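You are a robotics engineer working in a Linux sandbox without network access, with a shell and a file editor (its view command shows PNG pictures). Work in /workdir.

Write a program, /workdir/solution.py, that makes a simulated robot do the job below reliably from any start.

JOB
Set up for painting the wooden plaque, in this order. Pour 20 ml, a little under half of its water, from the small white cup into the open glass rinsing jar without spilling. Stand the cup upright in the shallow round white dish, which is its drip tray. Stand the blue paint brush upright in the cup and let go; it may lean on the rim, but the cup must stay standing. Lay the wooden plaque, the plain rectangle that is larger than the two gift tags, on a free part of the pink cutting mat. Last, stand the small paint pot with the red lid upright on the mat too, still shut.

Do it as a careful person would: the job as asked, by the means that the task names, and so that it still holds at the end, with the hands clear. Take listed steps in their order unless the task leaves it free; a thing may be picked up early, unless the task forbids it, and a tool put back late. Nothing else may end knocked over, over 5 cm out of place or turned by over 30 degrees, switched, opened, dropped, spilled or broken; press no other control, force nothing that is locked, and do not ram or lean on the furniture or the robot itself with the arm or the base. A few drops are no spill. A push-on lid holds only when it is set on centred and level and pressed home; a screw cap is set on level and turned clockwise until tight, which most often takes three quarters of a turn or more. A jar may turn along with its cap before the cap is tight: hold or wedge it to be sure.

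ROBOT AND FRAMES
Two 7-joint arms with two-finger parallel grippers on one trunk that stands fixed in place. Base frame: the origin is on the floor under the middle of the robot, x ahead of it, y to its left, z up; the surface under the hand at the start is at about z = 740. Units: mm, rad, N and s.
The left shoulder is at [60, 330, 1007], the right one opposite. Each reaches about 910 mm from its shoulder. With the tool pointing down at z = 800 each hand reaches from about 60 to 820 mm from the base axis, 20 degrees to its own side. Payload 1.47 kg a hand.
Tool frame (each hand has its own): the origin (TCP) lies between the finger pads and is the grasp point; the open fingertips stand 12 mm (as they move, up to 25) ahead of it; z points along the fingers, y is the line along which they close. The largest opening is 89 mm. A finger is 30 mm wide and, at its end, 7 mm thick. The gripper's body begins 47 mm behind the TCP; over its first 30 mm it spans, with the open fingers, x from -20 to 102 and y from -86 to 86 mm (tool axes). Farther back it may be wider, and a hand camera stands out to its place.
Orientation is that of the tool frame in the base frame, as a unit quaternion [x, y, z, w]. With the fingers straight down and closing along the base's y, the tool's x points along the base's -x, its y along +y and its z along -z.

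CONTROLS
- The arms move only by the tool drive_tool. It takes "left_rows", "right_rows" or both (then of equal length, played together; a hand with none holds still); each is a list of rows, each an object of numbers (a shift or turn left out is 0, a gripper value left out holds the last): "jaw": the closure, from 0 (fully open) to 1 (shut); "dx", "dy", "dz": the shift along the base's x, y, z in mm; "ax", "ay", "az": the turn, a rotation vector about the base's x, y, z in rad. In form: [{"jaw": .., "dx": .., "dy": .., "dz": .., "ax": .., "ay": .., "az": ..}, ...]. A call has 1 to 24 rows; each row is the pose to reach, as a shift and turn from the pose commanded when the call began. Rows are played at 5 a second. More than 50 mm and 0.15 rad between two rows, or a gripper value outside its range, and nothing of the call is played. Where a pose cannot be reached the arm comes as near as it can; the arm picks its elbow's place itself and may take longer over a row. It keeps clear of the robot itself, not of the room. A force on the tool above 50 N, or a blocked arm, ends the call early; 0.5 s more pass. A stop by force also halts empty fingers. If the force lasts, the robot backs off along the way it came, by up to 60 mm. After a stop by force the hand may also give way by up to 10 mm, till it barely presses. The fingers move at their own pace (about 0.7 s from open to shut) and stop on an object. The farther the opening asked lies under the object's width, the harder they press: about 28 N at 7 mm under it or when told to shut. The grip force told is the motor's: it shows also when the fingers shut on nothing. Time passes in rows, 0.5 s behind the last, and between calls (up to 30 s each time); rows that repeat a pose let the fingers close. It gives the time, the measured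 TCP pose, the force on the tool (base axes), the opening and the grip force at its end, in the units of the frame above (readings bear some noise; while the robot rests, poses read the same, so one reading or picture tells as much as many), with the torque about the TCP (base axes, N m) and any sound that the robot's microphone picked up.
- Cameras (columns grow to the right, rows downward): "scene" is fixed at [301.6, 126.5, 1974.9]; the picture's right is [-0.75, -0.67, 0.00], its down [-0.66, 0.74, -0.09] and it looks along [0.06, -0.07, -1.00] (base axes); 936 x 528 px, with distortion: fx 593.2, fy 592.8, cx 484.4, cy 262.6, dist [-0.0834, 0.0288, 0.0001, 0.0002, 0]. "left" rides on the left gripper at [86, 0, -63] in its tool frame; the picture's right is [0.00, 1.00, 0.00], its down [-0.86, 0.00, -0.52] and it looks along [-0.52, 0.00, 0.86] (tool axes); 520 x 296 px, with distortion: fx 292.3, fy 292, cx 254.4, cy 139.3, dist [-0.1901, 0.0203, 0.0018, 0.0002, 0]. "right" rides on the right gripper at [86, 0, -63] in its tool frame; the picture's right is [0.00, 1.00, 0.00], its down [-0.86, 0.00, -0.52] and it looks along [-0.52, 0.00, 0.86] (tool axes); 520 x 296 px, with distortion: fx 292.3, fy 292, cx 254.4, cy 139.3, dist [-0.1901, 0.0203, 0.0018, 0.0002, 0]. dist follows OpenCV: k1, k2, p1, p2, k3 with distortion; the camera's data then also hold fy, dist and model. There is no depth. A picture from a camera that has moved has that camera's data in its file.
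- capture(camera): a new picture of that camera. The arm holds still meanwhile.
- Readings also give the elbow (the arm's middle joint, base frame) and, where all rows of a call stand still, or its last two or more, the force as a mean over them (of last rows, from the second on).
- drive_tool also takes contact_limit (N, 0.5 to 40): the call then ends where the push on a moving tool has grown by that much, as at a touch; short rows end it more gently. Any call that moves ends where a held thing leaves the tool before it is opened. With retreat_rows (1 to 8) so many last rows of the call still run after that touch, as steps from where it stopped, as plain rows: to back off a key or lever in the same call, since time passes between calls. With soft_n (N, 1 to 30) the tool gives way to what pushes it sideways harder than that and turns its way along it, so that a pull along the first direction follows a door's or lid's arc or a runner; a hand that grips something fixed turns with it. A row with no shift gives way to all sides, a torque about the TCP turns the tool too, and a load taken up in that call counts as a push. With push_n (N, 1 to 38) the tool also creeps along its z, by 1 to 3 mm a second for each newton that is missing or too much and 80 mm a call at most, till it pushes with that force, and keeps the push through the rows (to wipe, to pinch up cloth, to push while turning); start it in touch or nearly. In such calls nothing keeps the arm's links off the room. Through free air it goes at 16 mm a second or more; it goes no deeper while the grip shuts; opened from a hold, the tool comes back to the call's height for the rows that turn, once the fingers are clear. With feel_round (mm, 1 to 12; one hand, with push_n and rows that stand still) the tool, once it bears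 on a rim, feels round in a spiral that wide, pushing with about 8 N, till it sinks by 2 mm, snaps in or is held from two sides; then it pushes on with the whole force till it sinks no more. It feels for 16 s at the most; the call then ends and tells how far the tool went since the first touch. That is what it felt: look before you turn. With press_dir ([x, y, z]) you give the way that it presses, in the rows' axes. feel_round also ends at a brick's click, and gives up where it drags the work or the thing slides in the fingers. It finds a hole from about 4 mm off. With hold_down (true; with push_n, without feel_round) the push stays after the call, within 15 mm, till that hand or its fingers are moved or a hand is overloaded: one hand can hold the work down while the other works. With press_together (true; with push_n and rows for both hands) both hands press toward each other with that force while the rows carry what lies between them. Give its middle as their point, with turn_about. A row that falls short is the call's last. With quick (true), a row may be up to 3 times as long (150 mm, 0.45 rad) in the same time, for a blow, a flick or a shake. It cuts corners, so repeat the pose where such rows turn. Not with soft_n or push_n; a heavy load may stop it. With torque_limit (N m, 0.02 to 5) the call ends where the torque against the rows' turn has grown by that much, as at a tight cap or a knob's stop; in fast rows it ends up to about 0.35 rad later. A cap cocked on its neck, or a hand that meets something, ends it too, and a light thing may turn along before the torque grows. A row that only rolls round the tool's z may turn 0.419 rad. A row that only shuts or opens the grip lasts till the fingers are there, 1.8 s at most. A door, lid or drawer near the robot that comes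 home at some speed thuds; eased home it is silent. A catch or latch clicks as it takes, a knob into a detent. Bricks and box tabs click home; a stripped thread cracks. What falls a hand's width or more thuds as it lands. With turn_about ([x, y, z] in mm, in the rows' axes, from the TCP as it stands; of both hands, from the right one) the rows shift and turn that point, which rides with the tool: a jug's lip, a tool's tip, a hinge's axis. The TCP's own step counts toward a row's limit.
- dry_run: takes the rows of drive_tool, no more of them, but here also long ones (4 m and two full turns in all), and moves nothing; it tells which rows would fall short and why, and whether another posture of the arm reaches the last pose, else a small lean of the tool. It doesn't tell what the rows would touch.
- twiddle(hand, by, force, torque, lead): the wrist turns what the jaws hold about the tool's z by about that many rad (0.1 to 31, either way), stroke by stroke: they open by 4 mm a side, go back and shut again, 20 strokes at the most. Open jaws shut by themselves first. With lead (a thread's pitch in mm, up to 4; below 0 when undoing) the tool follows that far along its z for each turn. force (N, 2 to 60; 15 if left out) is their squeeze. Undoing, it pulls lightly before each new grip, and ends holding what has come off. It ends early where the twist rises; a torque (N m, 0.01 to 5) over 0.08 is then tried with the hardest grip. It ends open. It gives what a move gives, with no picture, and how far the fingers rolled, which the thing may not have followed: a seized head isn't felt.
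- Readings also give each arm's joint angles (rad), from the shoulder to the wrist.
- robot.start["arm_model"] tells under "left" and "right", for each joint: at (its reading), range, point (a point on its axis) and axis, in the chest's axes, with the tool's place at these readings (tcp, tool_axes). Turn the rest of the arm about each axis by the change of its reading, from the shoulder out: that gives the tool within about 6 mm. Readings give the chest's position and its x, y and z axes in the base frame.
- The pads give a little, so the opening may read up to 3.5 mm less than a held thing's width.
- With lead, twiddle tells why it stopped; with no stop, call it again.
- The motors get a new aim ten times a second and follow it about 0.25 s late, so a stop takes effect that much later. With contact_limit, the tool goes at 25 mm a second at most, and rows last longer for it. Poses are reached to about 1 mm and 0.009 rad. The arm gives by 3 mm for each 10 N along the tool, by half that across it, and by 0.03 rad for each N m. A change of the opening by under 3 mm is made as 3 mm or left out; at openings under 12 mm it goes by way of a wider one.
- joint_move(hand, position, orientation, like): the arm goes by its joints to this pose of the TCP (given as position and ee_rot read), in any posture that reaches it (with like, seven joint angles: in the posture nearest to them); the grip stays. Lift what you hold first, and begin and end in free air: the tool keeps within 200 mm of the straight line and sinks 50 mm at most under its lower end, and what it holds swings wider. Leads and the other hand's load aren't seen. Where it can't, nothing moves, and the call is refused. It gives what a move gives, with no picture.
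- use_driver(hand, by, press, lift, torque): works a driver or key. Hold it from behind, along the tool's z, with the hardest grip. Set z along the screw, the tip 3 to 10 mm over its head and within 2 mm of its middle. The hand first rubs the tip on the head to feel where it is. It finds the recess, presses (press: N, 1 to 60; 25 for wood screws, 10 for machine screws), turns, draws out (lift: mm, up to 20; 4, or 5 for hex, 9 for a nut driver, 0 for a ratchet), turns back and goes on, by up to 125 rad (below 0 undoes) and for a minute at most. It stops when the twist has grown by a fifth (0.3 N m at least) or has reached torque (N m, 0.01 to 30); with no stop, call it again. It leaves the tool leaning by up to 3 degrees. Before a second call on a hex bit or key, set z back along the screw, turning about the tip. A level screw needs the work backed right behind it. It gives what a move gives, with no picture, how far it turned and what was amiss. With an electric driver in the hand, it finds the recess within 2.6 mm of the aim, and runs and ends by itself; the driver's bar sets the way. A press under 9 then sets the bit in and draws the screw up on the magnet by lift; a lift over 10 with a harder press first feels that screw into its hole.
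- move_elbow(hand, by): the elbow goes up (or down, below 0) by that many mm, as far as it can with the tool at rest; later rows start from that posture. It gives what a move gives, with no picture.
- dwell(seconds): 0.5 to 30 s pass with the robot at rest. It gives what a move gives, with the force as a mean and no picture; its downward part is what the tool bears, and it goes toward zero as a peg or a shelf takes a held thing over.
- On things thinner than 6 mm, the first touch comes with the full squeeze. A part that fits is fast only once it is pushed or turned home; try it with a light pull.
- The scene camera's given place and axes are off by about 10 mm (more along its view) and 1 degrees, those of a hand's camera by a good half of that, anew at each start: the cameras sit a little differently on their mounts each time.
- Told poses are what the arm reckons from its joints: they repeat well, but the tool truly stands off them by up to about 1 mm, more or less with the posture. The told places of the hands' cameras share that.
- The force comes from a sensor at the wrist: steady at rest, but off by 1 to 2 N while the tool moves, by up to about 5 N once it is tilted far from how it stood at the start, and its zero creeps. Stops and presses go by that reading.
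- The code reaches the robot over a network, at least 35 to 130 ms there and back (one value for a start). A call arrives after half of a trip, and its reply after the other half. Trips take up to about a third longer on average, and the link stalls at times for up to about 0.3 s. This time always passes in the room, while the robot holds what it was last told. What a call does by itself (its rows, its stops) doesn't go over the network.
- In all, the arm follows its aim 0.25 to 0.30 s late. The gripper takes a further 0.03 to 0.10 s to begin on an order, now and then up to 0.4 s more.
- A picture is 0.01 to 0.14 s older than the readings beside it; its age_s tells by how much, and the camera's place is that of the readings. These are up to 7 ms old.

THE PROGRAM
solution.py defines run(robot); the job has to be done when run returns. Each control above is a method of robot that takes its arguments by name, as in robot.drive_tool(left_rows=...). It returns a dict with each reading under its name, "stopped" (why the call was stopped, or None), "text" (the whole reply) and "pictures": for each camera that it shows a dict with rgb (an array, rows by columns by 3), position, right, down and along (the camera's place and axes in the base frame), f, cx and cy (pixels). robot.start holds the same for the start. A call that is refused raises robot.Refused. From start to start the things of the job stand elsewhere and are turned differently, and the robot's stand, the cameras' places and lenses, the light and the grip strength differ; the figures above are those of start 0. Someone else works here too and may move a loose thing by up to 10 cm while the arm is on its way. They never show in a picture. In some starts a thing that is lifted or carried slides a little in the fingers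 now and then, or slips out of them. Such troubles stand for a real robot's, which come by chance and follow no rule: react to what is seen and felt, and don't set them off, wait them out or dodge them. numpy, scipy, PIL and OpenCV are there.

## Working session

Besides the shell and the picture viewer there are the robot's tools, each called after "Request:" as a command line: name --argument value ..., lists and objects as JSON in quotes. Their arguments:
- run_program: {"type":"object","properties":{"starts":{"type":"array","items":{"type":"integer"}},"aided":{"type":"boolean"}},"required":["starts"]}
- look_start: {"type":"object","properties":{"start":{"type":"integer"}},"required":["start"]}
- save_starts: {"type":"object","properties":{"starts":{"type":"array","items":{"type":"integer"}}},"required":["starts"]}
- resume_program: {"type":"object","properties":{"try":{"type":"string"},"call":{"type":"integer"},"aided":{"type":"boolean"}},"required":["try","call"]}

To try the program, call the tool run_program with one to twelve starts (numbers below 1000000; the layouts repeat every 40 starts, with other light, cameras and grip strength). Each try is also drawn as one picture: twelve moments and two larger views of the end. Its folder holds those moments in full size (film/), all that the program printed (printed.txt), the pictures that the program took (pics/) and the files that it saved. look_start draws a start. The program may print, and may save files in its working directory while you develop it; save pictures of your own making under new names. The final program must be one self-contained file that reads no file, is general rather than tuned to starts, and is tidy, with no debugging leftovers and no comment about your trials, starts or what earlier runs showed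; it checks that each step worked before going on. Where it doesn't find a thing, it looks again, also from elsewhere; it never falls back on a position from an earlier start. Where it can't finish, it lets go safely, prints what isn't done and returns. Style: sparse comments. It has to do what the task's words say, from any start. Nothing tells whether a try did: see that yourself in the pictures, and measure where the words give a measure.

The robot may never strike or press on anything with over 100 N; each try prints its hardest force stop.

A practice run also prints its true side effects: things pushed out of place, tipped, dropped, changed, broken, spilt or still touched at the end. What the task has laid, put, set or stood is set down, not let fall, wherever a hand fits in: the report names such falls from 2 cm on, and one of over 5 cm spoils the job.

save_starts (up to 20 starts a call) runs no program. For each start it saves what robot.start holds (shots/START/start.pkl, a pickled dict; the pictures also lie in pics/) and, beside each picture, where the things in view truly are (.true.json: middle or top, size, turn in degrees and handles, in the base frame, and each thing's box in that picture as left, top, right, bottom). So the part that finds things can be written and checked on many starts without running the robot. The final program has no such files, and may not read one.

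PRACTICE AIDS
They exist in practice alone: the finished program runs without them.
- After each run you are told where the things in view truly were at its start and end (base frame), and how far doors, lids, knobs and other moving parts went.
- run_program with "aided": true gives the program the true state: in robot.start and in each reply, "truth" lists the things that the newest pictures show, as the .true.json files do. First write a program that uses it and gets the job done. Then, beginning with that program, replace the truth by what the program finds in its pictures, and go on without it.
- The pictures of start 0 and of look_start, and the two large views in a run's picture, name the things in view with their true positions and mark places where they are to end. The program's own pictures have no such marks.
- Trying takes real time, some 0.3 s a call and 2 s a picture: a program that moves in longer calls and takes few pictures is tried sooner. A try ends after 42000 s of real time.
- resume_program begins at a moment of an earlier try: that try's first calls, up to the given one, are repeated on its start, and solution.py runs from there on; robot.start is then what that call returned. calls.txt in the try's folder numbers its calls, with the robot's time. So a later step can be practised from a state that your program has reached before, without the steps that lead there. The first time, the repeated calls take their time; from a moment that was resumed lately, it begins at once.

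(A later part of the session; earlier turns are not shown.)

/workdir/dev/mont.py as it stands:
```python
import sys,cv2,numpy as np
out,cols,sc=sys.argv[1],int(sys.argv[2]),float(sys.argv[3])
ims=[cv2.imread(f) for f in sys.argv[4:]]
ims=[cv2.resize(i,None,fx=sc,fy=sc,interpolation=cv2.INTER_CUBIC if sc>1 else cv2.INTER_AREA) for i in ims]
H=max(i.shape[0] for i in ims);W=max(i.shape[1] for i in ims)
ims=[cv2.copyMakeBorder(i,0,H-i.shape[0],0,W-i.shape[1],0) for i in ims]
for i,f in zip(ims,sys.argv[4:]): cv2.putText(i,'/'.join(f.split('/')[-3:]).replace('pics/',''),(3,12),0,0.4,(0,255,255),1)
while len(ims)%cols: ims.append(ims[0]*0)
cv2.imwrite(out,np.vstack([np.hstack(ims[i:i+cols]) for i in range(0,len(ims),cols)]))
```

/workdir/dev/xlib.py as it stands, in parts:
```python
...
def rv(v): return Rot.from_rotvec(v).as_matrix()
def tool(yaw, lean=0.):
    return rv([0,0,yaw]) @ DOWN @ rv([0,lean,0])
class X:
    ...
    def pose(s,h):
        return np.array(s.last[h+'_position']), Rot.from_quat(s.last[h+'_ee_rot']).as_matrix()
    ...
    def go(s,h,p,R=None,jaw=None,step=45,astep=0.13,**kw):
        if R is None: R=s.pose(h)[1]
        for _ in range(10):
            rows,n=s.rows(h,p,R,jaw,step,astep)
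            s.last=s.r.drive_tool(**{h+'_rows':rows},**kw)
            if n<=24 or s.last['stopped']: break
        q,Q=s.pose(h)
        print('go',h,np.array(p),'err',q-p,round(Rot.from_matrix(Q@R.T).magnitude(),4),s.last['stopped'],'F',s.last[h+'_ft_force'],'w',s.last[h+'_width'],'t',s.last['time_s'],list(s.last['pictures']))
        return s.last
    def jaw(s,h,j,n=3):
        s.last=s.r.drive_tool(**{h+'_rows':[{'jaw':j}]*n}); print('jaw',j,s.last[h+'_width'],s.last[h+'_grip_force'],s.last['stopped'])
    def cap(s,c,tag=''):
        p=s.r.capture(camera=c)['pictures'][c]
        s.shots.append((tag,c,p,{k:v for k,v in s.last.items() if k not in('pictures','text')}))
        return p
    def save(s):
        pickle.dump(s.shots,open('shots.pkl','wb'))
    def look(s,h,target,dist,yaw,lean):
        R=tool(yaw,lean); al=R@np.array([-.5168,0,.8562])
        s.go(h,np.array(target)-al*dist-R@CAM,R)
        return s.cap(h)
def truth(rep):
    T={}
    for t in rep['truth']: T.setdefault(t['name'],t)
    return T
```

```bash
cd /workdir; cut -c1-260 runs/005_start0/printed.txt | head -40; ls runs/005_start0/pics | grep png | tr '\n' ' '; python3 dev/mont.py /tmp/a.png 3 1.2 $(ls runs/005_start0/pics/*.png | grep -v 000_ | head -12)
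```

```text
go left [ 420  300 1050] err [-0.5  0.1  0.1] 0.0028 None F [0.3, -0.1, -0.1] w 88.8 t 1.2 []
go right [ 316. -384.  950.] err [-0.3  0.  -0.2] 0.0046 None F [0.1, 0.2, -0.6] w 88.8 t 3.8 []
go right [ 321.88 -399.13  852.59] err [0.02 0.03 0.61] 0.0058 None F [-0.1, 0.1, 0.0] w 88.8 t 5.0 []
go right [ 317.17 -387.    851.82] err [ 0.63  0.3  -0.12] 0.0112 None F [-0.5, 1.3, 0.2] w 88.8 t 6.9 []
go right [ 317.17 -387.    781.82] err [-0.47  0.   -0.82] 0.0069 None F [-0.7, 1.6, 0.1] w 88.8 t 8.3 []
jaw 0.5955056179775281 39.6 16.5 None
   cup {'name': 'cup of clean water', 'centre': [315.0, -384.0, 770.0], 'size': [40.0, 40.0, 60.0], 'yaw': 141.0, 'tilt': 0, 'foot_top_z': [740.0, 800.0]}
go right [ 317.17 -387.    891.82] err [0.53 0.   0.18] 0.0052 None F [-0.8, 1.2, -0.4] w 39.2 t 12.4 []
   cup {'name': 'cup of clean water', 'centre': [316.0, -384.0, 848.0], 'size': [40.0, 40.0, 60.0], 'yaw': 133.0, 'tilt': 0, 'foot_top_z': [818.0, 878.0]}
go right [ 380.88 -103.43  888.32] err [ 0.12 -0.27  0.08] 0.0065 None F [-0.9, 1.2, -0.5] w 38.8 t 16.1 []
   cup {'name': 'cup of clean water', 'centre': [380.0, -101.0, 842.0], 'size': [40.0, 40.0, 60.0], 'yaw': 136.0, 'tilt': 2, 'foot_top_z': [811.0, 873.0]}
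go left [358.95 -50.21 967.36] err [ 0.05  0.21 -0.66] 0.0045 None F [-0.1, 0.4, -0.2] w 88.8 t 20.0 []
go right [364.51 -61.32 897.36] err [ 16.29 -35.18  -6.36] 0.3038 None F [10.7, -28.2, -7.8] w 38.8 t 22.1 []
0 []
20 [10.5, -28.05, -7.64] [0.547, 0.773, 0.185, -0.262]
   cup {'name': 'cup of clean water', 'centre': [381.0, -96.0, 844.0], 'size': [40.0, 40.0, 60.0], 'yaw': 135.0, 'tilt': 0, 'foot_top_z': [814.0, 875.0]}
go right [364.93 -62.4  852.37] err [ 15.87 -34.1   38.63] 0.4778 None F [10.6, -28.0, -7.6] w 38.8 t 26.5 []
0 []
30 [10.52, -28.05, -7.63] [0.547, 0.773, 0.185, -0.262]
   cup {'name': 'cup of clean water', 'centre': [381.0, -96.0, 845.0], 'size': [40.0, 40.0, 60.0], 'yaw': 135.0, 'tilt': 0, 'foot_top_z': [814.0, 875.0]}
go right [365.02 -62.63 854.93] err [ 15.78 -33.87  36.07] 0.5649 None F [10.5, -28.0, -7.6] w 38.8 t 31.2 []
0 []
35 [10.57, -28.03, -7.6] [0.547, 0.773, 0.185, -0.262]
   cup {'name': 'cup of clean water', 'centre': [381.0, -96.0, 844.0], 'size': [40.0, 40.0, 60.0], 'yaw': 135.0, 'tilt': 0, 'foot_top_z': [814.0, 875.0]}
go right [365.03 -62.65 857.5 ] err [ 15.77 -33.85  33.5 ] 0.652 None F [10.6, -28.2, -7.8] w 38.8 t 35.9 []
0 []
40 [10.58, -28.04, -7.62] [0.547, 0.773, 0.185, -0.262]
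   cup {'name': 'cup of clean water', 'centre': [381.0, -96.0, 845.0], 'size': [40.0, 40.0, 60.0], 'yaw': 135.0, 'tilt': 0, 'foot_top_z': [814.0, 875.0]}
go right [364.96 -62.47 860.07] err [ 15.84 -34.03  30.93] 0.7378 None F [10.6, -28.0, -7.5] w 38.8 t 49.8 []
0 []
45 [10.61, -28.01, -7.53] [0.546, 0.774, 0.184, -0.262]
   cup {'name': 'cup of clean water', 'centre': [381.0, -96.0, 845.0], 'size': [40.0, 40.0, 60.0], 'yaw': 135.0, 'tilt': 0, 'foot_top_z': [814.0, 875.0]}
go right [364.8  -62.07 862.61] err [ 16.   -34.43  28.39] 0.825 None F [10.8, -28.2, -7.6] w 38.8 t 63.5 []
0 []
50 [10.59, -27.99, -7.56] [0.546, 0.774, 0.184, -0.262]
   cup {'name': 'cup of clean water', 'centre': [381.0, -96.0, 845.0], 'size': [40.0, 40.0, 60.0], 'yaw': 135.0, 'tilt': 0, 'foot_top_z': [814.0, 875.0]}
go right [364.57 -61.48 865.1 ] err [ 16.23 -35.02  25.9 ] 0.9122 None F [10.4, -27.9, -7.5] w 38.8 t 77.3 []
0 []
55 [10.55, -28.0, -7.5] [0.546, 0.774, 0.184, -0.262]
   cup {'name': 'cup of clean water', 'centre': [381.0, -96.0, 845.0], 'size': [40.0, 40.0, 60.0], 'yaw': 135.0, 'tilt': 0, 'foot_top_z': [814.0, 875.0]}
000_left.png 000_right.png 000_scene.png 005_right.png 007_right.png 009_right.png 012_right.png 014_right.png 017_right.png 019_left.png 022_right.png 023_left.png 026_right.png 027_left.png 031_right.png 032_left.png 036_right.png 037_left.png 051_right.png 052_left.png 067_right.png 068_left.png 082_right.png 083_left.png 098_right.png 099_left.png 113_right.png 114_left.png 118_right.png 119_left.png 122_right.png 123_left.png 129_right.png 135_right.png 137_right.png 
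```

View /tmp/a.png

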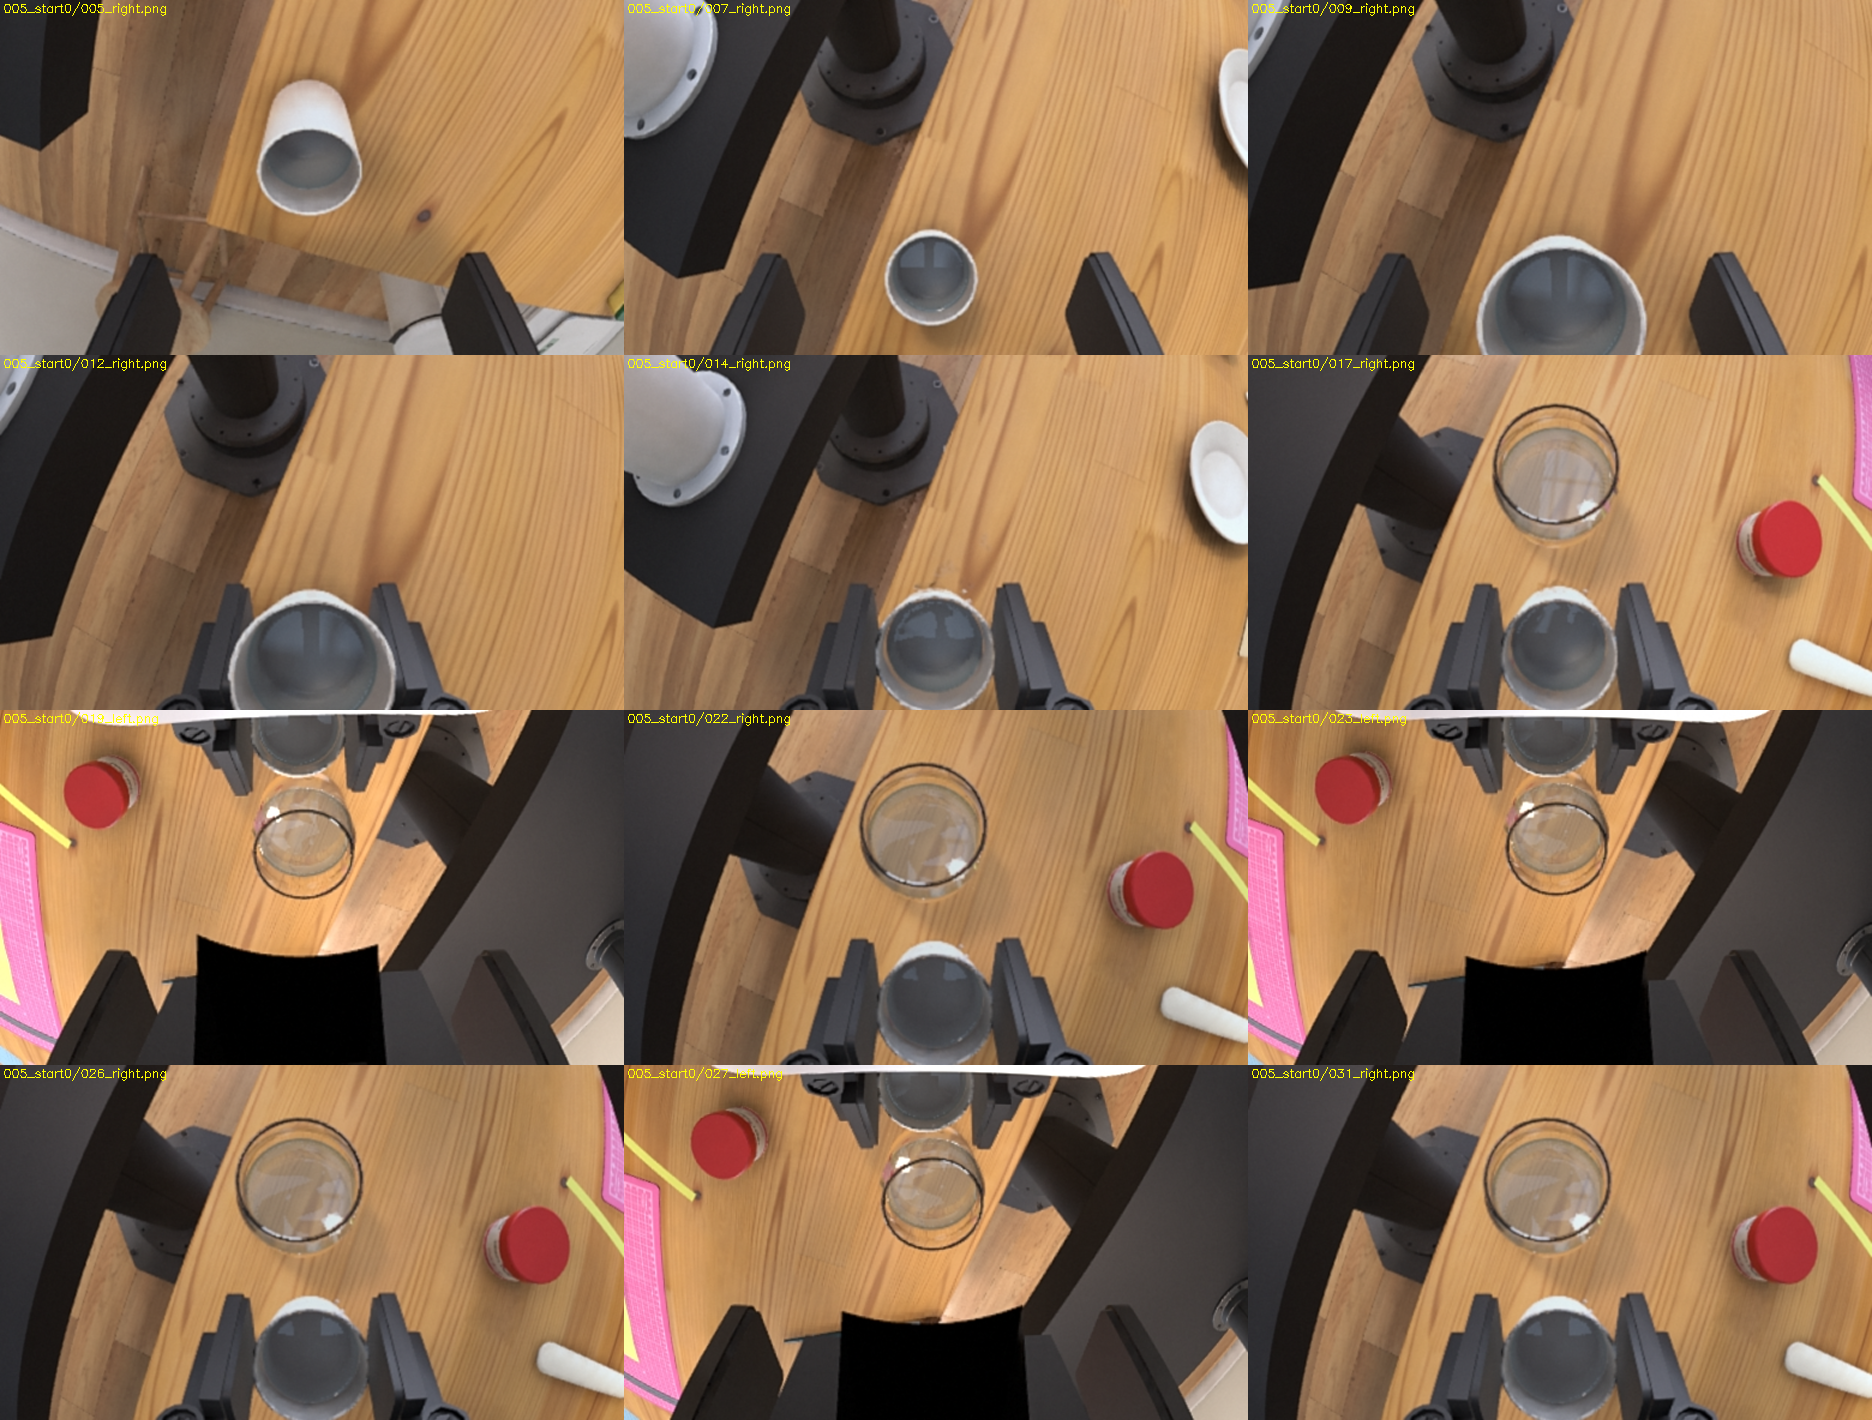

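```bash
cd /workdir/dev; sed -i "s/if n<=24 or s.last\['stopped'\]: break/if n<=24 or s.last['stopped'] or _>=2: break/" xlib.py
cat > t3.py <<'E'
def run(robot):
    x=X(robot)
    T=truth(robot.start)
    cup=np.array(T['cup of clean water']['centre'])
    def st():
        t=truth(x.last).get('cup of clean water'); p,R=x.pose('right'); print('   rel',np.array(t['centre'])-p,t['tilt'],t['yaw'],x.last['right_width'],x.last['right_grip_force'],x.last['time_s'])
    x.go('left',[420,350,1050],tool(0))
    yaw=-1.2; lam=0.7
    rim=cup+[0,0,30]
    R=tool(yaw,lam)
    for jw in [1-36/89.,1-33/89.,1.0]:
        print('JAW',jw)
        x.go('right',rim+[0,0,100],R)
        x.cap('right')
        x.last=robot.dwell(seconds=0.5)
        rim=np.array(truth(x.last)['cup of clean water']['centre'])+[0,0,30]
        g=rim-[0,0,22]-R[:,2]*5
        x.go('right',g+[0,0,70],R)
        x.go('right',g,R,step=20)
        x.jaw('right',jw); st()
        for h in [5,15,30,60,110,60,20]:
            x.go('right',g+[0,0,h],R,step=15); st()
        x.go('right',g-[0,0,5],R,step=20,contact_limit=4); st()
        x.jaw('right',0)
E
cat xlib.py t3.py > ../solution.py
```

```text
(no output)
```

Request:
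run_program --starts '[0,1,3,5]' --aided true

```text
start 0: the program ran to its end; ended at 55 s after 46 calls; force stops 0; side effects: none; picture: runs/006_start0/film.png
truly, at the start (base frame, mm): cup of clean water middle [316.0, -384.0, 770.0], turned 141.0 degrees; rinsing jar middle [350.0, -24.0, 782.0], turned 100.0 degrees; bead dish middle [520.0, -200.0, 752.0], turned -90.0 degrees; paint brush middle [360.0, 177.0, 745.0], turned -148.0 degrees; water cup top [316.0, -384.0, 744.0], turned 141.0 degrees; wooden plaque middle [391.0, 422.0, 743.0], turned 37.0 degrees; pink cutting mat top [750.0, 300.0, 742.0], turned -90.0 degrees; paint pot middle [510.0, 0.0, 760.0], turned -90.0 degrees; paint pot lid middle [510.0, 0.0, 776.0], turned -90.0 degrees; wooden gift tag middle [615.0, -200.0, 741.0], turned -96.0 degrees; wooden gift tag middle [610.0, -295.0, 741.0], turned -85.0 degrees; paper folding stick middle [635.0, -75.0, 743.0], turned -4.0 degrees; paper strip middle [650.0, 36.0, 740.0], its own corners [[552.0, 72.0, 740.0], [745.0, -10.0, 740.0], [749.0, -1.0, 740.0], [556.0, 81.0, 740.0]], 100% lying open; glue stick cap middle [755.0, -65.0, 816.0], turned -90.0 degrees
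truly, at the end (base frame, mm): cup of clean water middle [316.0, -383.0, 770.0], turned 140.0 degrees; rinsing jar middle [350.0, -24.0, 782.0], turned 100.0 degrees; bead dish middle [520.0, -200.0, 752.0], turned -90.0 degrees; paint brush middle [360.0, 177.0, 745.0], turned -148.0 degrees; water cup top [316.0, -383.0, 744.0], turned 140.0 degrees; wooden plaque middle [391.0, 422.0, 743.0], turned 37.0 degrees; pink cutting mat top [750.0, 300.0, 742.0], turned -90.0 degrees; paint pot middle [510.0, 0.0, 760.0], turned -90.0 degrees; wooden gift tag middle [610.0, -295.0, 741.0], turned -85.0 degrees; wooden gift tag middle [615.0, -200.0, 741.0], turned -96.0 degrees; green-backed scouring sponge middle [730.0, -425.0, 756.0]; paint pot lid middle [510.0, 0.0, 776.0], turned -90.0 degrees; paper folding stick middle [635.0, -75.0, 743.0], turned -4.0 degrees; perforated card middle [743.0, 296.0, 744.0], its own corners [[672.0, 399.0, 742.0], [664.0, 199.0, 742.0], [814.0, 193.0, 742.0], [822.0, 393.0, 742.0]], 100% lying open
.1] 0 140.0 39.2 22.4 31.7
go right [ 317.17 -387.    841.82] err [-0.47  0.2  -0.82] 0.0044 None F [-0.5, 1.4, -0.3] w 39.2 t 33.1 []
   rel [ -0.7   2.8 -11. ] 0 140.0 39.2 22.3 33.1
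go right [ 317.17 -387.    801.82] err [ 0.43 -0.7  -0.12] 0.0029 None F [-0.6, 1.4, -0.2] w 39.2 t 34.3 []
   rel [ -1.6   3.7 -10.7] 0 140.0 39.2 21.7 34.3
go right [ 317.17 -387.    776.82] err [0.13 0.4  4.58] 0.0029 stopped in row 2 (right hand): the force on the tool changed by as much as was asked; the commanded pose now lies on the row's line, as far along as the tool got F [-0.5, 1.1, 1.0] w 39.2 t 36.1 []
   rel [ -1.3   3.6 -11.4] 0 140.0 39.2 22.1 36.1
jaw 0 88.8 0.0 None
JAW 1.0
go right [ 316. -384.  900.] err [0.2 0.2 0.3] 0.0039 None F [-0.7, 1.5, 0.6] w 88.8 t 38.9 []
go right [ 317.17 -386.    851.82] err [-0.37  0.1  -0.02] 0.007 None F [-0.5, 1.2, 0.4] w 88.8 t 41.1 []
go right [ 317.17 -386.    781.82] err [ 0.13  0.   -0.32] 0.0026 None F [-0.9, 1.2, 0.5] w 88.8 t 42.5 []
jaw 1.0 39.2 27.7 None
   rel [ -1.3   3.1 -11.7] 0 140.0 39.2 27.7 44.3
go right [ 317.17 -386.    786.82] err [-0.37  0.1  -0.02] 0.0035 None F [-0.6, 1.2, -0.4] w 39.2 t 45.1 []
   rel [ -0.8   2.9 -11.8] 0 140.0 39.2 28.0 45.1
go right [ 317.17 -386.    796.82] err [ 0.23 -0.2   0.38] 0.0061 None F [-0.6, 1.3, -0.4] w 39.2 t 45.9 []
   rel [ -0.4   2.2 -11.2] 0 140.0 39.2 28.3 45.9
go right [ 317.17 -386.    811.82] err [ 0.33 -0.3  -0.32] 0.0026 None F [-0.5, 1.1, -0.4] w 39.2 t 46.7 []
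   rel [ -0.5   3.3 -11.5] 0 140.0 39.2 28.1 46.7
go right [ 317.17 -386.    841.82] err [0.23 0.1  0.48] 0.0026 None F [-0.5, 1.2, -0.4] w 39.2 t 47.9 []
   rel [ -1.4   2.9 -11.3] 0 140.0 39.2 28.1 47.9
go right [ 317.17 -386.    891.82] err [ 0.23 -0.3  -0.22] 0.0026 None F [-0.5, 1.0, -0.4] w 39.2 t 49.3 []
   rel [ -1.4   3.3 -11.6] 0 140.0 39.2 28.2 49.3
go right [ 317.17 -386.    841.82] err [-0.27  0.8  -0.72] 0.0088 None F [-0.6, 1.2, -0.1] w 39.2 t 50.7 []
   rel [ -0.9   3.2 -12.1] 1 140.0 39.2 27.5 50.7
go right [ 317.17 -386.    801.82] err [ 0.13 -0.5  -0.12] 0.0059 None F [-0.6, 1.2, -0.1] w 39.2 t 51.9 []
   rel [ -1.3   2.5 -11.7] 0 140.0 39.2 27.8 51.9
go right [ 317.17 -386.    776.82] err [ 0.13 -0.3   4.58] 0.0046 stopped in row 2 (right hand): the force on the tool changed by as much as was asked; the commanded pose now lies on the row's line, as far along as the tool got F [-0.5, 1.2, 1.0] w 39.2 t 53.7 []
   rel [ -1.3   2.3 -11.4] 0 140.0 39.2 27.7 53.7
jaw 0 88.8 0.0 None

start 1: the program ran to its end; ended at 57 s after 46 calls; force stops 0; side effects: none; picture: runs/006_start1/film.png
truly, at the start (base frame, mm): cup of clean water middle [392.0, -383.0, 770.0], turned -157.0 degrees; rinsing jar middle [266.0, -26.0, 782.0], turned 114.0 degrees; bead dish middle [457.0, -273.0, 752.0], turned -91.0 degrees; paint brush middle [396.0, 71.0, 745.0], turned 5.0 degrees; water cup top [392.0, -383.0, 744.0], turned -157.0 degrees; wooden plaque middle [468.0, 259.0, 743.0], turned 154.0 degrees; pink cutting mat top [700.0, 300.0, 742.0], turned -90.0 degrees; paint pot middle [460.0, 0.0, 760.0], turned -90.0 degrees; paint pot lid middle [460.0, 0.0, 776.0], turned -90.0 degrees; wooden gift tag middle [565.0, -200.0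, 741.0], turned -96.0 degrees; paper strip middle [600.0, 36.0, 740.0], its own corners [[502.0, 72.0, 740.0], [695.0, -10.0, 740.0], [699.0, -1.0, 740.0], [506.0, 81.0, 740.0]], 100% lying open; wooden gift tag middle [560.0, -295.0, 741.0], turned -85.0 degrees; paper folding stick middle [585.0, -75.0, 743.0], turned -4.0 degrees; glue stick cap middle [705.0, -65.0, 816.0], turned -90.0 degrees; glue stick middle [705.0, -65.0, 778.0], turned -90.0 degrees; eraser middle [700.0, -140.0, 745.0], turned -22.0 degrees
truly, at the end (base frame, mm): cup of clean water middle [394.0, -383.0, 770.0], turned -153.0 degrees; rinsing jar middle [266.0, -26.0, 782.0], turned 114.0 degrees; bead dish middle [457.0, -273.0, 752.0], turned -91.0 degrees; paint brush middle [396.0, 71.0, 745.0], turned 5.0 degrees; water cup top [394.0, -383.0, 744.0], turned -153.0 degrees; wooden plaque middle [468.0, 259.0, 743.0], turned 154.0 degrees; pink cutting mat top [700.0, 300.0, 742.0], turned -90.0 degrees; paint pot middle [460.0, 0.0, 760.0], turned -90.0 degrees; wooden gift tag middle [560.0, -295.0, 741.0], turned -85.0 degrees; wooden gift tag middle [565.0, -200.0, 741.0], turned -96.0 degrees; green-backed scouring sponge middle [680.0, -425.0, 756.0]; paper folding stick middle [585.0, -75.0, 743.0], turned -4.0 degrees; paint pot lid middle [460.0, 0.0, 776.0], turned -90.0 degrees; eraser middle [700.0, -140.0, 745.0], turned -22.0 degrees; perforated card middle [693.0, 296.0, 744.0], its own corners [[622.0, 399.0, 742.0], [614.0, 199.0, 742.0], [764.0, 193.0, 742.0], [772.0, 393.0, 742.0]], 100% lying open; hello stamp middle [784.0, -228.0, 768.0], turned -84.0 degrees
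4 32.7
go right [ 394.17 -386.    841.82] err [-0.27  0.2  -0.52] 0.0035 None F [-1.0, 0.4, -1.1] w 39.7 t 34.1 []
   rel [ -0.9   2.8 -12.3] 0 -153.0 39.7 17.1 34.1
go right [ 394.17 -386.    801.82] err [0.73 0.2  0.18] 0.0049 None F [-0.5, 0.0, -1.3] w 39.7 t 35.3 []
   rel [ -0.9   2.8 -12. ] 0 -153.0 39.7 17.3 35.3
go right [ 394.17 -386.    776.82] err [0.53 0.3  4.68] 0.0024 stopped in row 2 (right hand): the force on the tool changed by as much as was asked; the commanded pose now lies on the row's line, as far along as the tool got F [-1.0, 0.0, 0.1] w 39.7 t 37.1 []
   rel [ -0.7   2.7 -11.5] 0 -153.0 39.7 17.4 37.1
jaw 0 88.7 0.0 None
JAW 1.0
go right [ 393. -383.  900.] err [ 0.6 -0.7  0. ] 0.0064 None F [-0.6, -0.7, -0.2] w 88.7 t 40.0 []
go right [ 395.17 -386.    851.82] err [-0.97 -0.1  -0.32] 0.001 None F [-0.7, 0.2, -0.2] w 88.7 t 42.4 []
go right [ 395.17 -386.    781.82] err [-0.07  0.6   0.18] 0.002 None F [-0.8, -0.1, -0.5] w 88.7 t 43.8 []
jaw 1.0 39.7 25.2 None
   rel [ -0.5   4.1 -11.9] 0 -153.0 39.7 25.2 45.4
go right [ 395.17 -386.    786.82] err [0.23 0.3  0.08] 0.0027 None F [-0.9, -0.2, -1.1] w 39.7 t 46.2 []
   rel [ -0.4   3.7 -11.9] 0 -153.0 39.7 25.3 46.2
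go right [ 395.17 -386.    796.82] err [-1.07  0.1   0.48] 0.002 None F [-0.8, -0.2, -1.2] w 39.7 t 47.0 []
   rel [ -1.1   3.9 -12.3] 0 -153.0 39.7 26.2 47.0
go right [ 395.17 -386.    811.82] err [ 1.03 -0.3  -0.62] 0.0058 None F [-1.1, -0.3, -0.9] w 39.7 t 47.8 []
   rel [ -1.2   3.3 -12.2] 0 -153.0 39.7 25.1 47.8
go right [ 395.17 -386.    841.82] err [-0.27  0.    0.78] 0.0068 None F [-1.1, -0.1, -1.1] w 39.7 t 49.1 []
   rel [ -0.9   4.  -12.6] 0 -153.0 39.7 26.0 49.1
go right [ 395.17 -386.    891.82] err [-0.47  0.   -0.72] 0.0018 None F [-1.2, -0.6, -1.2] w 39.7 t 50.5 []
   rel [ -0.7   4.  -12.1] 0 -153.0 39.7 26.0 50.5
go right [ 395.17 -386.    841.82] err [0.73 0.4  0.38] 0.0018 None F [-1.1, -0.3, -0.9] w 39.7 t 51.9 []
   rel [ -0.9   3.6 -12.2] 0 -153.0 39.7 26.1 51.9
go right [ 395.17 -386.    801.82] err [ 0.23 -0.2   0.08] 0.0026 None F [-1.0, -0.2, -0.6] w 39.7 t 53.1 []
   rel [ -1.4   3.2 -11.9] 0 -153.0 39.7 25.6 53.1
go right [ 395.17 -386.    776.82] err [ 0.03 -0.5   5.28] 0.0068 stopped in row 2 (right hand): the force on the tool changed by as much as was asked; the commanded pose now lies on the row's line, as far along as the tool got F [-1.5, -0.5, 0.7] w 39.7 t 54.9 []
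   rel [ -1.2   3.5 -12.1] 0 -153.0 39.7 25.6 54.9
jaw 0 88.7 0.0 None

start 3: the program ran to its end; ended at 57 s after 46 calls; force stops 0; side effects: none; picture: runs/006_start3/film.png
truly, at the start (base frame, mm): cup of clean water middle [445.0, -368.0, 770.0], turned 177.0 degrees; rinsing jar middle [321.0, -161.0, 782.0], turned 167.0 degrees; bead dish middle [323.0, -351.0, 752.0], turned -139.0 degrees; paint brush middle [289.0, 7.0, 745.0], turned 93.0 degrees; water cup top [445.0, -368.0, 744.0], turned 177.0 degrees; wooden plaque middle [369.0, 289.0, 743.0], turned -41.0 degrees; pink cutting mat top [700.0, 250.0, 742.0], turned -90.0 degrees; paint pot middle [460.0, -50.0, 760.0], turned -90.0 degrees; paint pot lid middle [460.0, -50.0, 776.0], turned -90.0 degrees; wooden gift tag middle [560.0, -345.0, 741.0], turned -85.0 degrees; wooden gift tag middle [565.0, -250.0, 741.0], turned -96.0 degrees; paper strip middle [600.0, -14.0, 740.0], its own corners [[502.0, 22.0, 740.0], [695.0, -60.0, 740.0], [699.0, -51.0, 740.0], [506.0, 31.0, 740.0]], 100% lying open; paper folding stick middle [585.0, -125.0, 743.0], turned -4.0 degrees; glue stick cap middle [705.0, -115.0, 816.0], turned -90.0 degrees
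truly, at the end (base frame, mm): cup of clean water middle [446.0, -368.0, 770.0], turned 179.0 degrees; rinsing jar middle [321.0, -161.0, 782.0], turned 167.0 degrees; bead dish middle [323.0, -351.0, 752.0], turned -139.0 degrees; paint brush middle [289.0, 7.0, 745.0], turned 93.0 degrees; water cup top [446.0, -368.0, 744.0], turned 179.0 degrees; wooden plaque middle [369.0, 289.0, 743.0], turned -41.0 degrees; pink cutting mat top [700.0, 250.0, 742.0], turned -90.0 degrees; paint pot middle [460.0, -50.0, 760.0], turned -90.0 degrees; wooden gift tag middle [560.0, -345.0, 741.0], turned -85.0 degrees; wooden gift tag middle [565.0, -250.0, 741.0], turned -96.0 degrees; green-backed scouring sponge middle [680.0, -475.0, 756.0]; paper folding stick middle [585.0, -125.0, 743.0], turned -4.0 degrees; eraser middle [700.0, -190.0, 745.0], turned -22.0 degrees; paint pot lid middle [460.0, -50.0, 776.0], turned -90.0 degrees; hello stamp middle [784.0, -278.0, 768.0], turned -84.0 degrees; congrats stamp middle [807.0, -353.0, 768.0], turned -128.0 degrees
0 178.0 40.0 26.7 33.3
go right [ 446.17 -371.    841.82] err [ 0.43  0.7  -0.42] 0.0042 None F [0.0, -1.0, -0.3] w 40.0 t 34.7 []
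   rel [ -1.6   3.3 -12.4] 0 178.0 40.0 26.6 34.7
go right [ 446.17 -371.    801.82] err [-0.37 -0.3   0.48] 0.0053 None F [0.0, -0.6, -0.6] w 40.0 t 35.9 []
   rel [ -0.8   3.3 -12.3] 0 178.0 40.0 27.5 35.9
go right [ 446.17 -371.    776.82] err [0.63 0.3  5.38] 0.0027 stopped in row 2 (right hand): the force on the tool changed by as much as was asked; the commanded pose now lies on the row's line, as far along as the tool got F [-0.1, -0.5, 0.5] w 40.0 t 37.6 []
   rel [ -1.8   3.7 -12.2] 0 178.0 40.0 27.2 37.6
jaw 0 88.8 0.1 None
JAW 1.0
go right [ 445. -368.  900.] err [-0.3 -0.2  0.4] 0.0052 None F [0.3, -0.4, 0.5] w 88.8 t 40.6 []
go right [ 446.17 -370.    851.82] err [0.13 0.1  0.18] 0.0089 None F [0.1, -0.4, 0.2] w 88.8 t 42.7 []
go right [ 446.17 -370.    781.82] err [-0.37  0.   -0.62] 0.0024 None F [0.0, -0.4, 0.4] w 88.8 t 44.1 []
jaw 1.0 40.0 28.1 None
   rel [ -0.6   2.3 -11.6] 0 178.0 40.0 28.1 45.9
go right [ 446.17 -370.    786.82] err [0.63 0.1  0.28] 0.0015 None F [-0.1, -0.8, -0.7] w 40.0 t 46.7 []
   rel [ -0.8   2.9 -11.1] 0 178.0 40.0 27.8 46.7
go right [ 446.17 -370.    796.82] err [ 0.03 -0.1  -0.92] 0.0015 None F [0.4, -0.5, -0.7] w 40.0 t 47.5 []
   rel [ -1.2   3.1 -10.9] 0 178.0 40.0 28.2 47.5
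go right [ 446.17 -370.    811.82] err [-0.07 -0.1   0.48] 0.0015 None F [0.1, -1.0, -0.3] w 40.0 t 48.5 []
   rel [ -1.1   3.1 -11.3] 0 178.0 40.0 27.6 48.5
go right [ 446.17 -370.    841.82] err [ 0.23 -0.6   0.08] 0.0015 None F [-0.1, -0.9, -0.6] w 40.0 t 49.5 []
   rel [ -1.4   2.6 -10.9] 0 178.0 40.0 28.0 49.5
go right [ 446.17 -370.    891.82] err [-0.47  0.3   0.28] 0.0015 None F [0.1, -0.2, -0.7] w 40.0 t 50.9 []
   rel [ -0.7   2.7 -11.1] 0 178.0 40.0 28.0 50.9
go right [ 446.17 -370.    841.82] err [ 0.43 -0.2  -0.12] 0.0015 None F [0.1, -1.0, -0.8] w 40.0 t 52.3 []
   rel [ -0.6   3.2 -11.7] 0 178.0 40.0 28.3 52.3
go right [ 446.17 -370.    801.82] err [-0.07  1.2  -0.22] 0.0024 None F [0.3, -0.3, -0.5] w 40.0 t 53.5 []
   rel [ -1.1   2.8 -11.6] 0 178.0 40.0 28.0 53.5
go right [ 446.17 -370.    776.82] err [ 0.83 -1.    4.58] 0.0085 stopped in row 2 (right hand): the force on the tool changed by as much as was asked; the commanded pose now lies on the row's line, as far along as the tool got F [0.3, -0.9, 0.3] w 40.0 t 55.3 []
   rel [ -1.    3.  -11.4] 0 178.0 40.0 27.7 55.3
jaw 0 88.8 0.1 None

start 5: the program ran to its end; ended at 58 s after 46 calls; force stops 0; side effects: none; picture: runs/006_start5/film.png
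truly, at the start (base frame, mm): cup of clean water middle [430.0, -453.0, 770.0], turned 117.0 degrees; rinsing jar middle [303.0, -178.0, 782.0], turned 19.0 degrees; bead dish middle [420.0, -250.0, 752.0], turned -90.0 degrees; paint brush middle [216.0, -122.0, 745.0], turned -101.0 degrees; water cup top [430.0, -453.0, 744.0], turned 117.0 degrees; wooden plaque middle [333.0, 394.0, 743.0], turned -139.0 degrees; pink cutting mat top [650.0, 250.0, 742.0], turned -90.0 degrees; paint pot middle [410.0, -50.0, 760.0], turned -90.0 degrees; wooden gift tag middle [515.0, -250.0, 741.0], turned -96.0 degrees; paint pot lid middle [410.0, -50.0, 776.0], turned -90.0 degrees; wooden gift tag middle [510.0, -345.0, 741.0], turned -85.0 degrees; paper folding stick middle [535.0, -125.0, 743.0], turned -4.0 degrees; glue stick cap middle [655.0, -115.0, 816.0], turned -90.0 degrees; paper strip middle [550.0, -14.0, 740.0], its own corners [[452.0, 22.0, 740.0], [645.0, -60.0, 740.0], [649.0, -51.0, 740.0], [456.0, 31.0, 740.0]], 100% lying open; glue stick middle [655.0, -115.0, 778.0], turned -90.0 degrees; eraser middle [650.0, -190.0, 745.0], turned -22.0 degrees
truly, at the end (base frame, mm): cup of clean water middle [429.0, -454.0, 770.0], turned 112.0 degrees; rinsing jar middle [303.0, -178.0, 782.0], turned 19.0 degrees; bead dish middle [420.0, -250.0, 752.0], turned -90.0 degrees; paint brush middle [216.0, -122.0, 745.0], turned -101.0 degrees; water cup top [429.0, -454.0, 744.0], turned 112.0 degrees; wooden plaque middle [333.0, 394.0, 743.0], turned -139.0 degrees; pink cutting mat top [650.0, 250.0, 742.0], turned -90.0 degrees; paint pot middle [410.0, -50.0, 760.0], turned -90.0 degrees; wooden gift tag middle [510.0, -345.0, 741.0], turned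 -85.0 degrees; green-backed scouring sponge middle [630.0, -475.0, 756.0]; wooden gift tag middle [515.0, -250.0, 741.0], turned -96.0 degrees; congrats stamp middle [757.0, -353.0, 768.0], turned -128.0 degrees; eraser middle [650.0, -190.0, 745.0], turned -22.0 degrees; paper folding stick middle [535.0, -125.0, 743.0], turned -4.0 degrees; hello stamp middle [734.0, -278.0, 768.0], turned -84.0 degrees; steel ruler middle [651.0, 421.0, 742.0], turned 179.0 degrees
0 112.0 38.9 21.9 33.4
go right [ 430.17 -456.    841.82] err [-0.47  0.1  -0.52] 0.0067 None F [0.2, -0.2, -1.0] w 38.9 t 34.8 []
   rel [ -0.7   2.9 -12.3] 1 112.0 38.9 21.8 34.8
go right [ 430.17 -456.    801.82] err [-0.17  0.6   0.48] 0.0036 None F [0.1, -0.2, -0.8] w 38.9 t 36.1 []
   rel [ -1.    2.4 -12.3] 1 112.0 38.9 22.1 36.1
go right [ 430.17 -456.    776.82] err [-0.07 -0.3   5.28] 0.0036 stopped in row 2 (right hand): the force on the tool changed by as much as was asked; the commanded pose now lies on the row's line, as far along as the tool got F [0.3, -0.2, 0.2] w 38.9 t 37.9 []
   rel [ -1.1   2.3 -12.1] 0 112.0 38.9 22.2 37.9
jaw 0 88.4 0.1 None
JAW 1.0
go right [ 429. -453.  900.] err [0.3 0.  0.6] 0.0036 None F [0.1, -0.3, -0.6] w 88.4 t 41.3 []
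go right [ 430.17 -457.    851.82] err [ 0.13 -0.2  -0.62] 0.0035 None F [0.0, -0.4, -0.2] w 88.4 t 43.5 []
go right [ 430.17 -457.    781.82] err [0.33 0.2  0.28] 0.002 None F [0.2, -0.5, -0.4] w 88.4 t 44.9 []
jaw 1.0 38.9 27.8 None
   rel [ -2.1   2.8 -12. ] 0 112.0 38.9 27.8 46.5
go right [ 430.17 -457.    786.82] err [-0.37  0.2   0.18] 0.0062 None F [0.2, -0.3, -1.2] w 38.9 t 47.4 []
   rel [ -1.8   2.8 -12. ] 0 112.0 38.9 27.0 47.4
go right [ 430.17 -457.    796.82] err [ 0.43 -0.4  -0.22] 0.0041 None F [0.1, -0.4, -1.0] w 38.9 t 48.2 []
   rel [ -1.6   3.4 -11.6] 0 112.0 38.9 28.0 48.2
go right [ 430.17 -457.    811.82] err [ 0.23 -0.7   0.88] 0.0036 None F [0.2, -0.4, -1.5] w 38.9 t 49.3 []
   rel [ -1.4   3.7 -11.7] 0 112.0 38.9 27.5 49.3
go right [ 430.17 -457.    841.82] err [-0.77  0.9  -0.72] 0.0041 None F [0.2, -0.4, -1.0] w 38.9 t 50.3 []
   rel [ -1.4   3.1 -12.1] 0 112.0 38.9 27.0 50.3
go right [ 430.17 -457.    891.82] err [0.63 0.1  0.68] 0.0053 None F [0.3, -0.2, -1.0] w 38.9 t 51.8 []
   rel [ -1.8   2.9 -11.5] 0 112.0 38.9 27.4 51.8
go right [ 430.17 -457.    841.82] err [ 0.33 -0.1  -0.62] 0.0053 None F [0.3, -0.3, -1.0] w 38.9 t 53.2 []
   rel [ -1.5   3.1 -12.2] 0 112.0 38.9 28.0 53.2
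go right [ 430.17 -457.    801.82] err [-0.47  0.5  -0.72] 0.0066 None F [0.0, -0.2, -1.2] w 38.9 t 54.4 []
   rel [ -1.7   3.5 -12.1] 0 112.0 38.9 28.0 54.4
go right [ 430.17 -457.    776.82] err [ 0.53 -0.1   5.18] 0.0088 stopped in row 2 (right hand): the force on the tool changed by as much as was asked; the commanded pose now lies on the row's line, as far along as the tool got F [0.2, -0.5, -0.1] w 38.9 t 56.2 []
   rel [ -1.7   3.1 -12. ] 0 112.0 38.9 27.6 56.2
jaw 0 88.8 0.0 None
```

```bash
cd /workdir; for s in 0 1 3 5; do echo == $s; grep -E "JAW|rel" runs/006_start$s/printed.txt | head -13 | tr '\n' ';' | tr -s ' '; echo; done
```

```text
== 0
JAW 0.5955056179775281; rel [ -0.9 3.6 -12.6] 0 141.0 39.6 16.4 9.6; rel [ -1.4 3.6 -12.5] 0 141.0 39.6 17.0 10.4; rel [ -1.6 3.6 -12.3] 0 141.0 39.6 16.6 11.2; rel [ -0.8 3.2 -12.7] 0 141.0 39.6 16.9 12.0; rel [ -0.6 3.5 -13. ] 0 141.0 39.6 16.8 13.2; rel [ -1.1 2.9 -12.6] 1 141.0 39.6 16.0 14.6; rel [ -1.1 3.3 -12.6] 1 141.0 39.6 16.6 16.0; rel [ -1.3 3. -12.9] 0 141.0 39.6 17.0 17.2; rel [ -1.1 3.1 -12. ] 0 140.0 39.2 16.6 19.0;JAW 0.6292134831460674; rel [ -1.2 3.2 -11.4] 0 140.0 39.2 22.1 26.9; rel [ -0.7 3.3 -11.5] 0 140.0 39.2 21.9 27.7;
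== 1
JAW 0.5955056179775281; rel [ -0.4 3. -12.1] 0 -157.0 40.0 17.5 10.1; rel [ -0.6 2.9 -11.8] 1 -157.0 40.0 17.3 10.9; rel [ -0.6 3.6 -26.4] 0 -155.0 40.0 19.9 12.3; rel [ -0.8 3. -26.9] 0 -155.0 40.0 19.6 13.3; rel [ -1.1 3.8 -26.1] 1 -155.0 40.0 19.4 14.3; rel [ -0.9 3.4 -27. ] 0 -156.0 40.0 19.6 15.7; rel [ -0.8 3.5 -26.3] 0 -156.0 40.0 19.4 17.1; rel [ -0.7 3. -26. ] 0 -155.0 40.0 19.5 18.3; rel [ -0.8 3.1 -26.6] 0 -155.0 40.0 20.0 19.7;JAW 0.6292134831460674; rel [ -1.4 3.1 -11.7] 0 -155.0 40.0 17.9 27.8; rel [ -1.1 3.6 -11.7] 0 -155.0 40.0 18.3 28.6;
== 3
JAW 0.5955056179775281; rel [ -1.4 3.8 -12.2] 0 178.0 40.0 17.2 10.9; rel [ -1.7 3. -11.5] 1 178.0 40.0 16.4 11.8; rel [ -1.4 3.1 -11.9] 0 178.0 40.0 16.4 12.6; rel [ -0.9 3.1 -12.2] 1 178.0 40.0 16.5 13.6; rel [ -1.3 3.8 -11.9] 0 178.0 40.0 17.0 14.6; rel [ -0.9 3.6 -12.3] 1 178.0 40.0 16.5 15.9; rel [ -1.7 3.8 -12.4] 0 178.0 40.0 16.5 17.4; rel [ -1.5 3.9 -11.8] 0 178.0 40.0 16.5 18.6; rel [ -1.8 3.3 -12.1] 0 178.0 40.0 16.9 20.3;JAW 0.6292134831460674; rel [ -1.3 3.9 -12. ] 0 178.0 40.0 27.1 28.3; rel [ -0.9 4.1 -11.4] 0 178.0 40.0 27.3 29.1;
== 5
JAW 0.5955056179775281; rel [ -1.1 3.5 -12. ] 0 117.0 39.6 16.4 10.3; rel [ -1.5 3.8 -11.6] 1 116.0 39.6 16.5 11.2; rel [ -1.8 3.4 -11.8] 1 117.0 39.6 16.6 12.0; rel [ -1.3 3. -12.1] 0 117.0 39.6 15.7 13.0; rel [ -1.3 3.6 -12. ] 0 117.0 39.6 16.5 14.1; rel [ -1.3 3.2 -12.1] 0 113.0 39.3 16.1 15.5; rel [ -1.2 3.4 -12.1] 0 113.0 39.3 15.7 16.9; rel [ -1.5 3.2 -12.3] 2 112.0 38.9 15.1 18.2; rel [ -1.6 3.4 -12.9] 0 112.0 38.9 15.7 19.9;JAW 0.6292134831460674; rel [ -1. 3.1 -12.2] 0 112.0 38.9 21.6 28.3; rel [ -0.7 3.1 -12.2] 1 112.0 38.9 22.2 29.1;
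```

```bash
cd /workdir/dev; cat > t4.py <<'E'
def run(robot):
    x=X(robot)
    T=truth(robot.start)
    jar=np.array(T['rinsing jar']['centre'])
    def cupt(): return truth(x.last).get('cup of clean water')
    def st():
        t=cupt(); p,R=x.pose('right'); print('   rel',R.T@(np.array(t['centre'])-p),t['tilt'],t['yaw'],x.last['right_width'],x.last['right_grip_force'],x.last['time_s'])
    x.go('left',[420,400,1050],tool(0))
    yaw=-1.2; lam=0.7
    R=tool(yaw,lam)
    front=rv([0,0,yaw])@np.array([-1.,0,0])
    rim=np.array(T['cup of clean water']['centre'])+[0,0,30]
    x.go('right',rim+[0,0,150],tool(yaw,0))
    for top in [44,52,58,64,None]:
        x.look('right',rim,130,yaw,0.0)
        x.look('right',rim,125,yaw,0.2)
        if top is None: break
        x.last=robot.dwell(seconds=0.5)
        rim=np.array(cupt()['centre'])+[0,0,30]
        g=rim-[0,0,26]-R[:,2]*6
        x.go('right',g+[0,0,70],R)
        x.go('right',g,R,step=20)
        x.jaw('right',1); st()
        x.go('right',g+[0,0,120],R,step=15); st(); x.cap('right','held')
        p,Rm=x.pose('right')
        lipt=Rm.T@(np.array(cupt()['centre'])+[0,0,30]+front*20-p)
        jar=np.array(truth(x.last).get('rinsing jar',T['rinsing jar'])['centre'])
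        lip=jar+[0,0,42.5+32]-front*12
        x.go('right',lip+[0,0,45]-R@lipt,R,step=20); st()
        for th in [20,30,top-6,top,top,30,0]:
            Rt=tool(yaw,lam-np.radians(th))
            up=45 if th<15 else 25 if th<25 else 10 if th<35 else 0
            x.go('right',lip+[0,0,up]-Rt@lipt,Rt,step=10,astep=0.03)
            x.cap('right','th%d'%th); st()
            if th==top:
                x.last=robot.dwell(seconds=3); print(th,x.last['right_mean force'],x.last['right_ee_rot'],[l for l in x.last['text'].split('\n') if 'sound' in l or 'hear' in l])
        x.go('right',g+[0,0,120],R,step=20)
        x.go('right',g+[0,0,35],R,step=20)
        x.go('right',g-[0,0,5],R,step=20,contact_limit=4); st()
        x.jaw('right',0)
        x.go('right',g+[0,0,80],R)
    x.save()
    print('\n'*2000)
E
cat xlib.py t4.py > ../solution.py
```

```text
(no output)
```

Request:
run_program --starts '[0]' --aided true

```text
start 0: the program ran to its end; ended at 211 s after 134 calls; force stops 0; side effects: spilled 3 ml or g; something was spilt; picture: runs/007_start0/film.png
truly, at the start (base frame, mm): cup of clean water middle [316.0, -384.0, 770.0], turned 141.0 degrees; rinsing jar middle [350.0, -24.0, 782.0], turned 100.0 degrees; bead dish middle [520.0, -200.0, 752.0], turned -90.0 degrees; paint brush middle [360.0, 177.0, 745.0], turned -148.0 degrees; water cup top [316.0, -384.0, 744.0], turned 141.0 degrees; wooden plaque middle [391.0, 422.0, 743.0], turned 37.0 degrees; pink cutting mat top [750.0, 300.0, 742.0], turned -90.0 degrees; paint pot middle [510.0, 0.0, 760.0], turned -90.0 degrees; paint pot lid middle [510.0, 0.0, 776.0], turned -90.0 degrees; wooden gift tag middle [615.0, -200.0, 741.0], turned -96.0 degrees; wooden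 gift tag middle [610.0, -295.0, 741.0], turned -85.0 degrees; paper folding stick middle [635.0, -75.0, 743.0], turned -4.0 degrees; paper strip middle [650.0, 36.0, 740.0], its own corners [[552.0, 72.0, 740.0], [745.0, -10.0, 740.0], [749.0, -1.0, 740.0], [556.0, 81.0, 740.0]], 100% lying open; glue stick cap middle [755.0, -65.0, 816.0], turned -90.0 degrees
truly, at the end (base frame, mm): cup of clean water middle [318.0, -386.0, 770.0], turned 137.0 degrees; rinsing jar middle [349.0, -22.0, 782.0], turned 101.0 degrees; bead dish middle [520.0, -200.0, 752.0], turned -90.0 degrees; paint brush middle [360.0, 177.0, 745.0], turned -148.0 degrees; water cup top [318.0, -386.0, 744.0], turned 137.0 degrees; wooden plaque middle [391.0, 422.0, 743.0], turned 37.0 degrees; pink cutting mat top [750.0, 300.0, 742.0], turned -90.0 degrees; paint pot middle [510.0, 0.0, 760.0], turned -90.0 degrees; wooden gift tag middle [610.0, -295.0, 741.0], turned -85.0 degrees; wooden gift tag middle [615.0, -200.0, 741.0], turned -96.0 degrees; green-backed scouring sponge middle [730.0, -425.0, 756.0]
manded pose now lies on the row's line, as far along as the tool got F [-0.6, 1.4, 0.0] w 38.8 t 204.8 []
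   rel [-4.63  0.15  9.05] 0 137.0 38.8 28.5 204.8
jaw 0 88.8 0.2 None
go right [ 318.4  -388.6   858.59] err [-0.7   0.    0.11] 0.0044 None F [-0.6, 1.3, 0.2] w 88.8 t 207.6 []
go right [ 323.82 -402.54  848.31] err [ 0.08 -0.06 -0.01] 0.0034 None F [0.2, 0.3, 0.1] w 88.8 t 209.4 []
go right [ 327.77 -412.7   838.9 ] err [ 0.33 -0.3   0.7 ] 0.0036 None F [0.2, 0.7, 0.3] w 88.8 t 210.4 []
```

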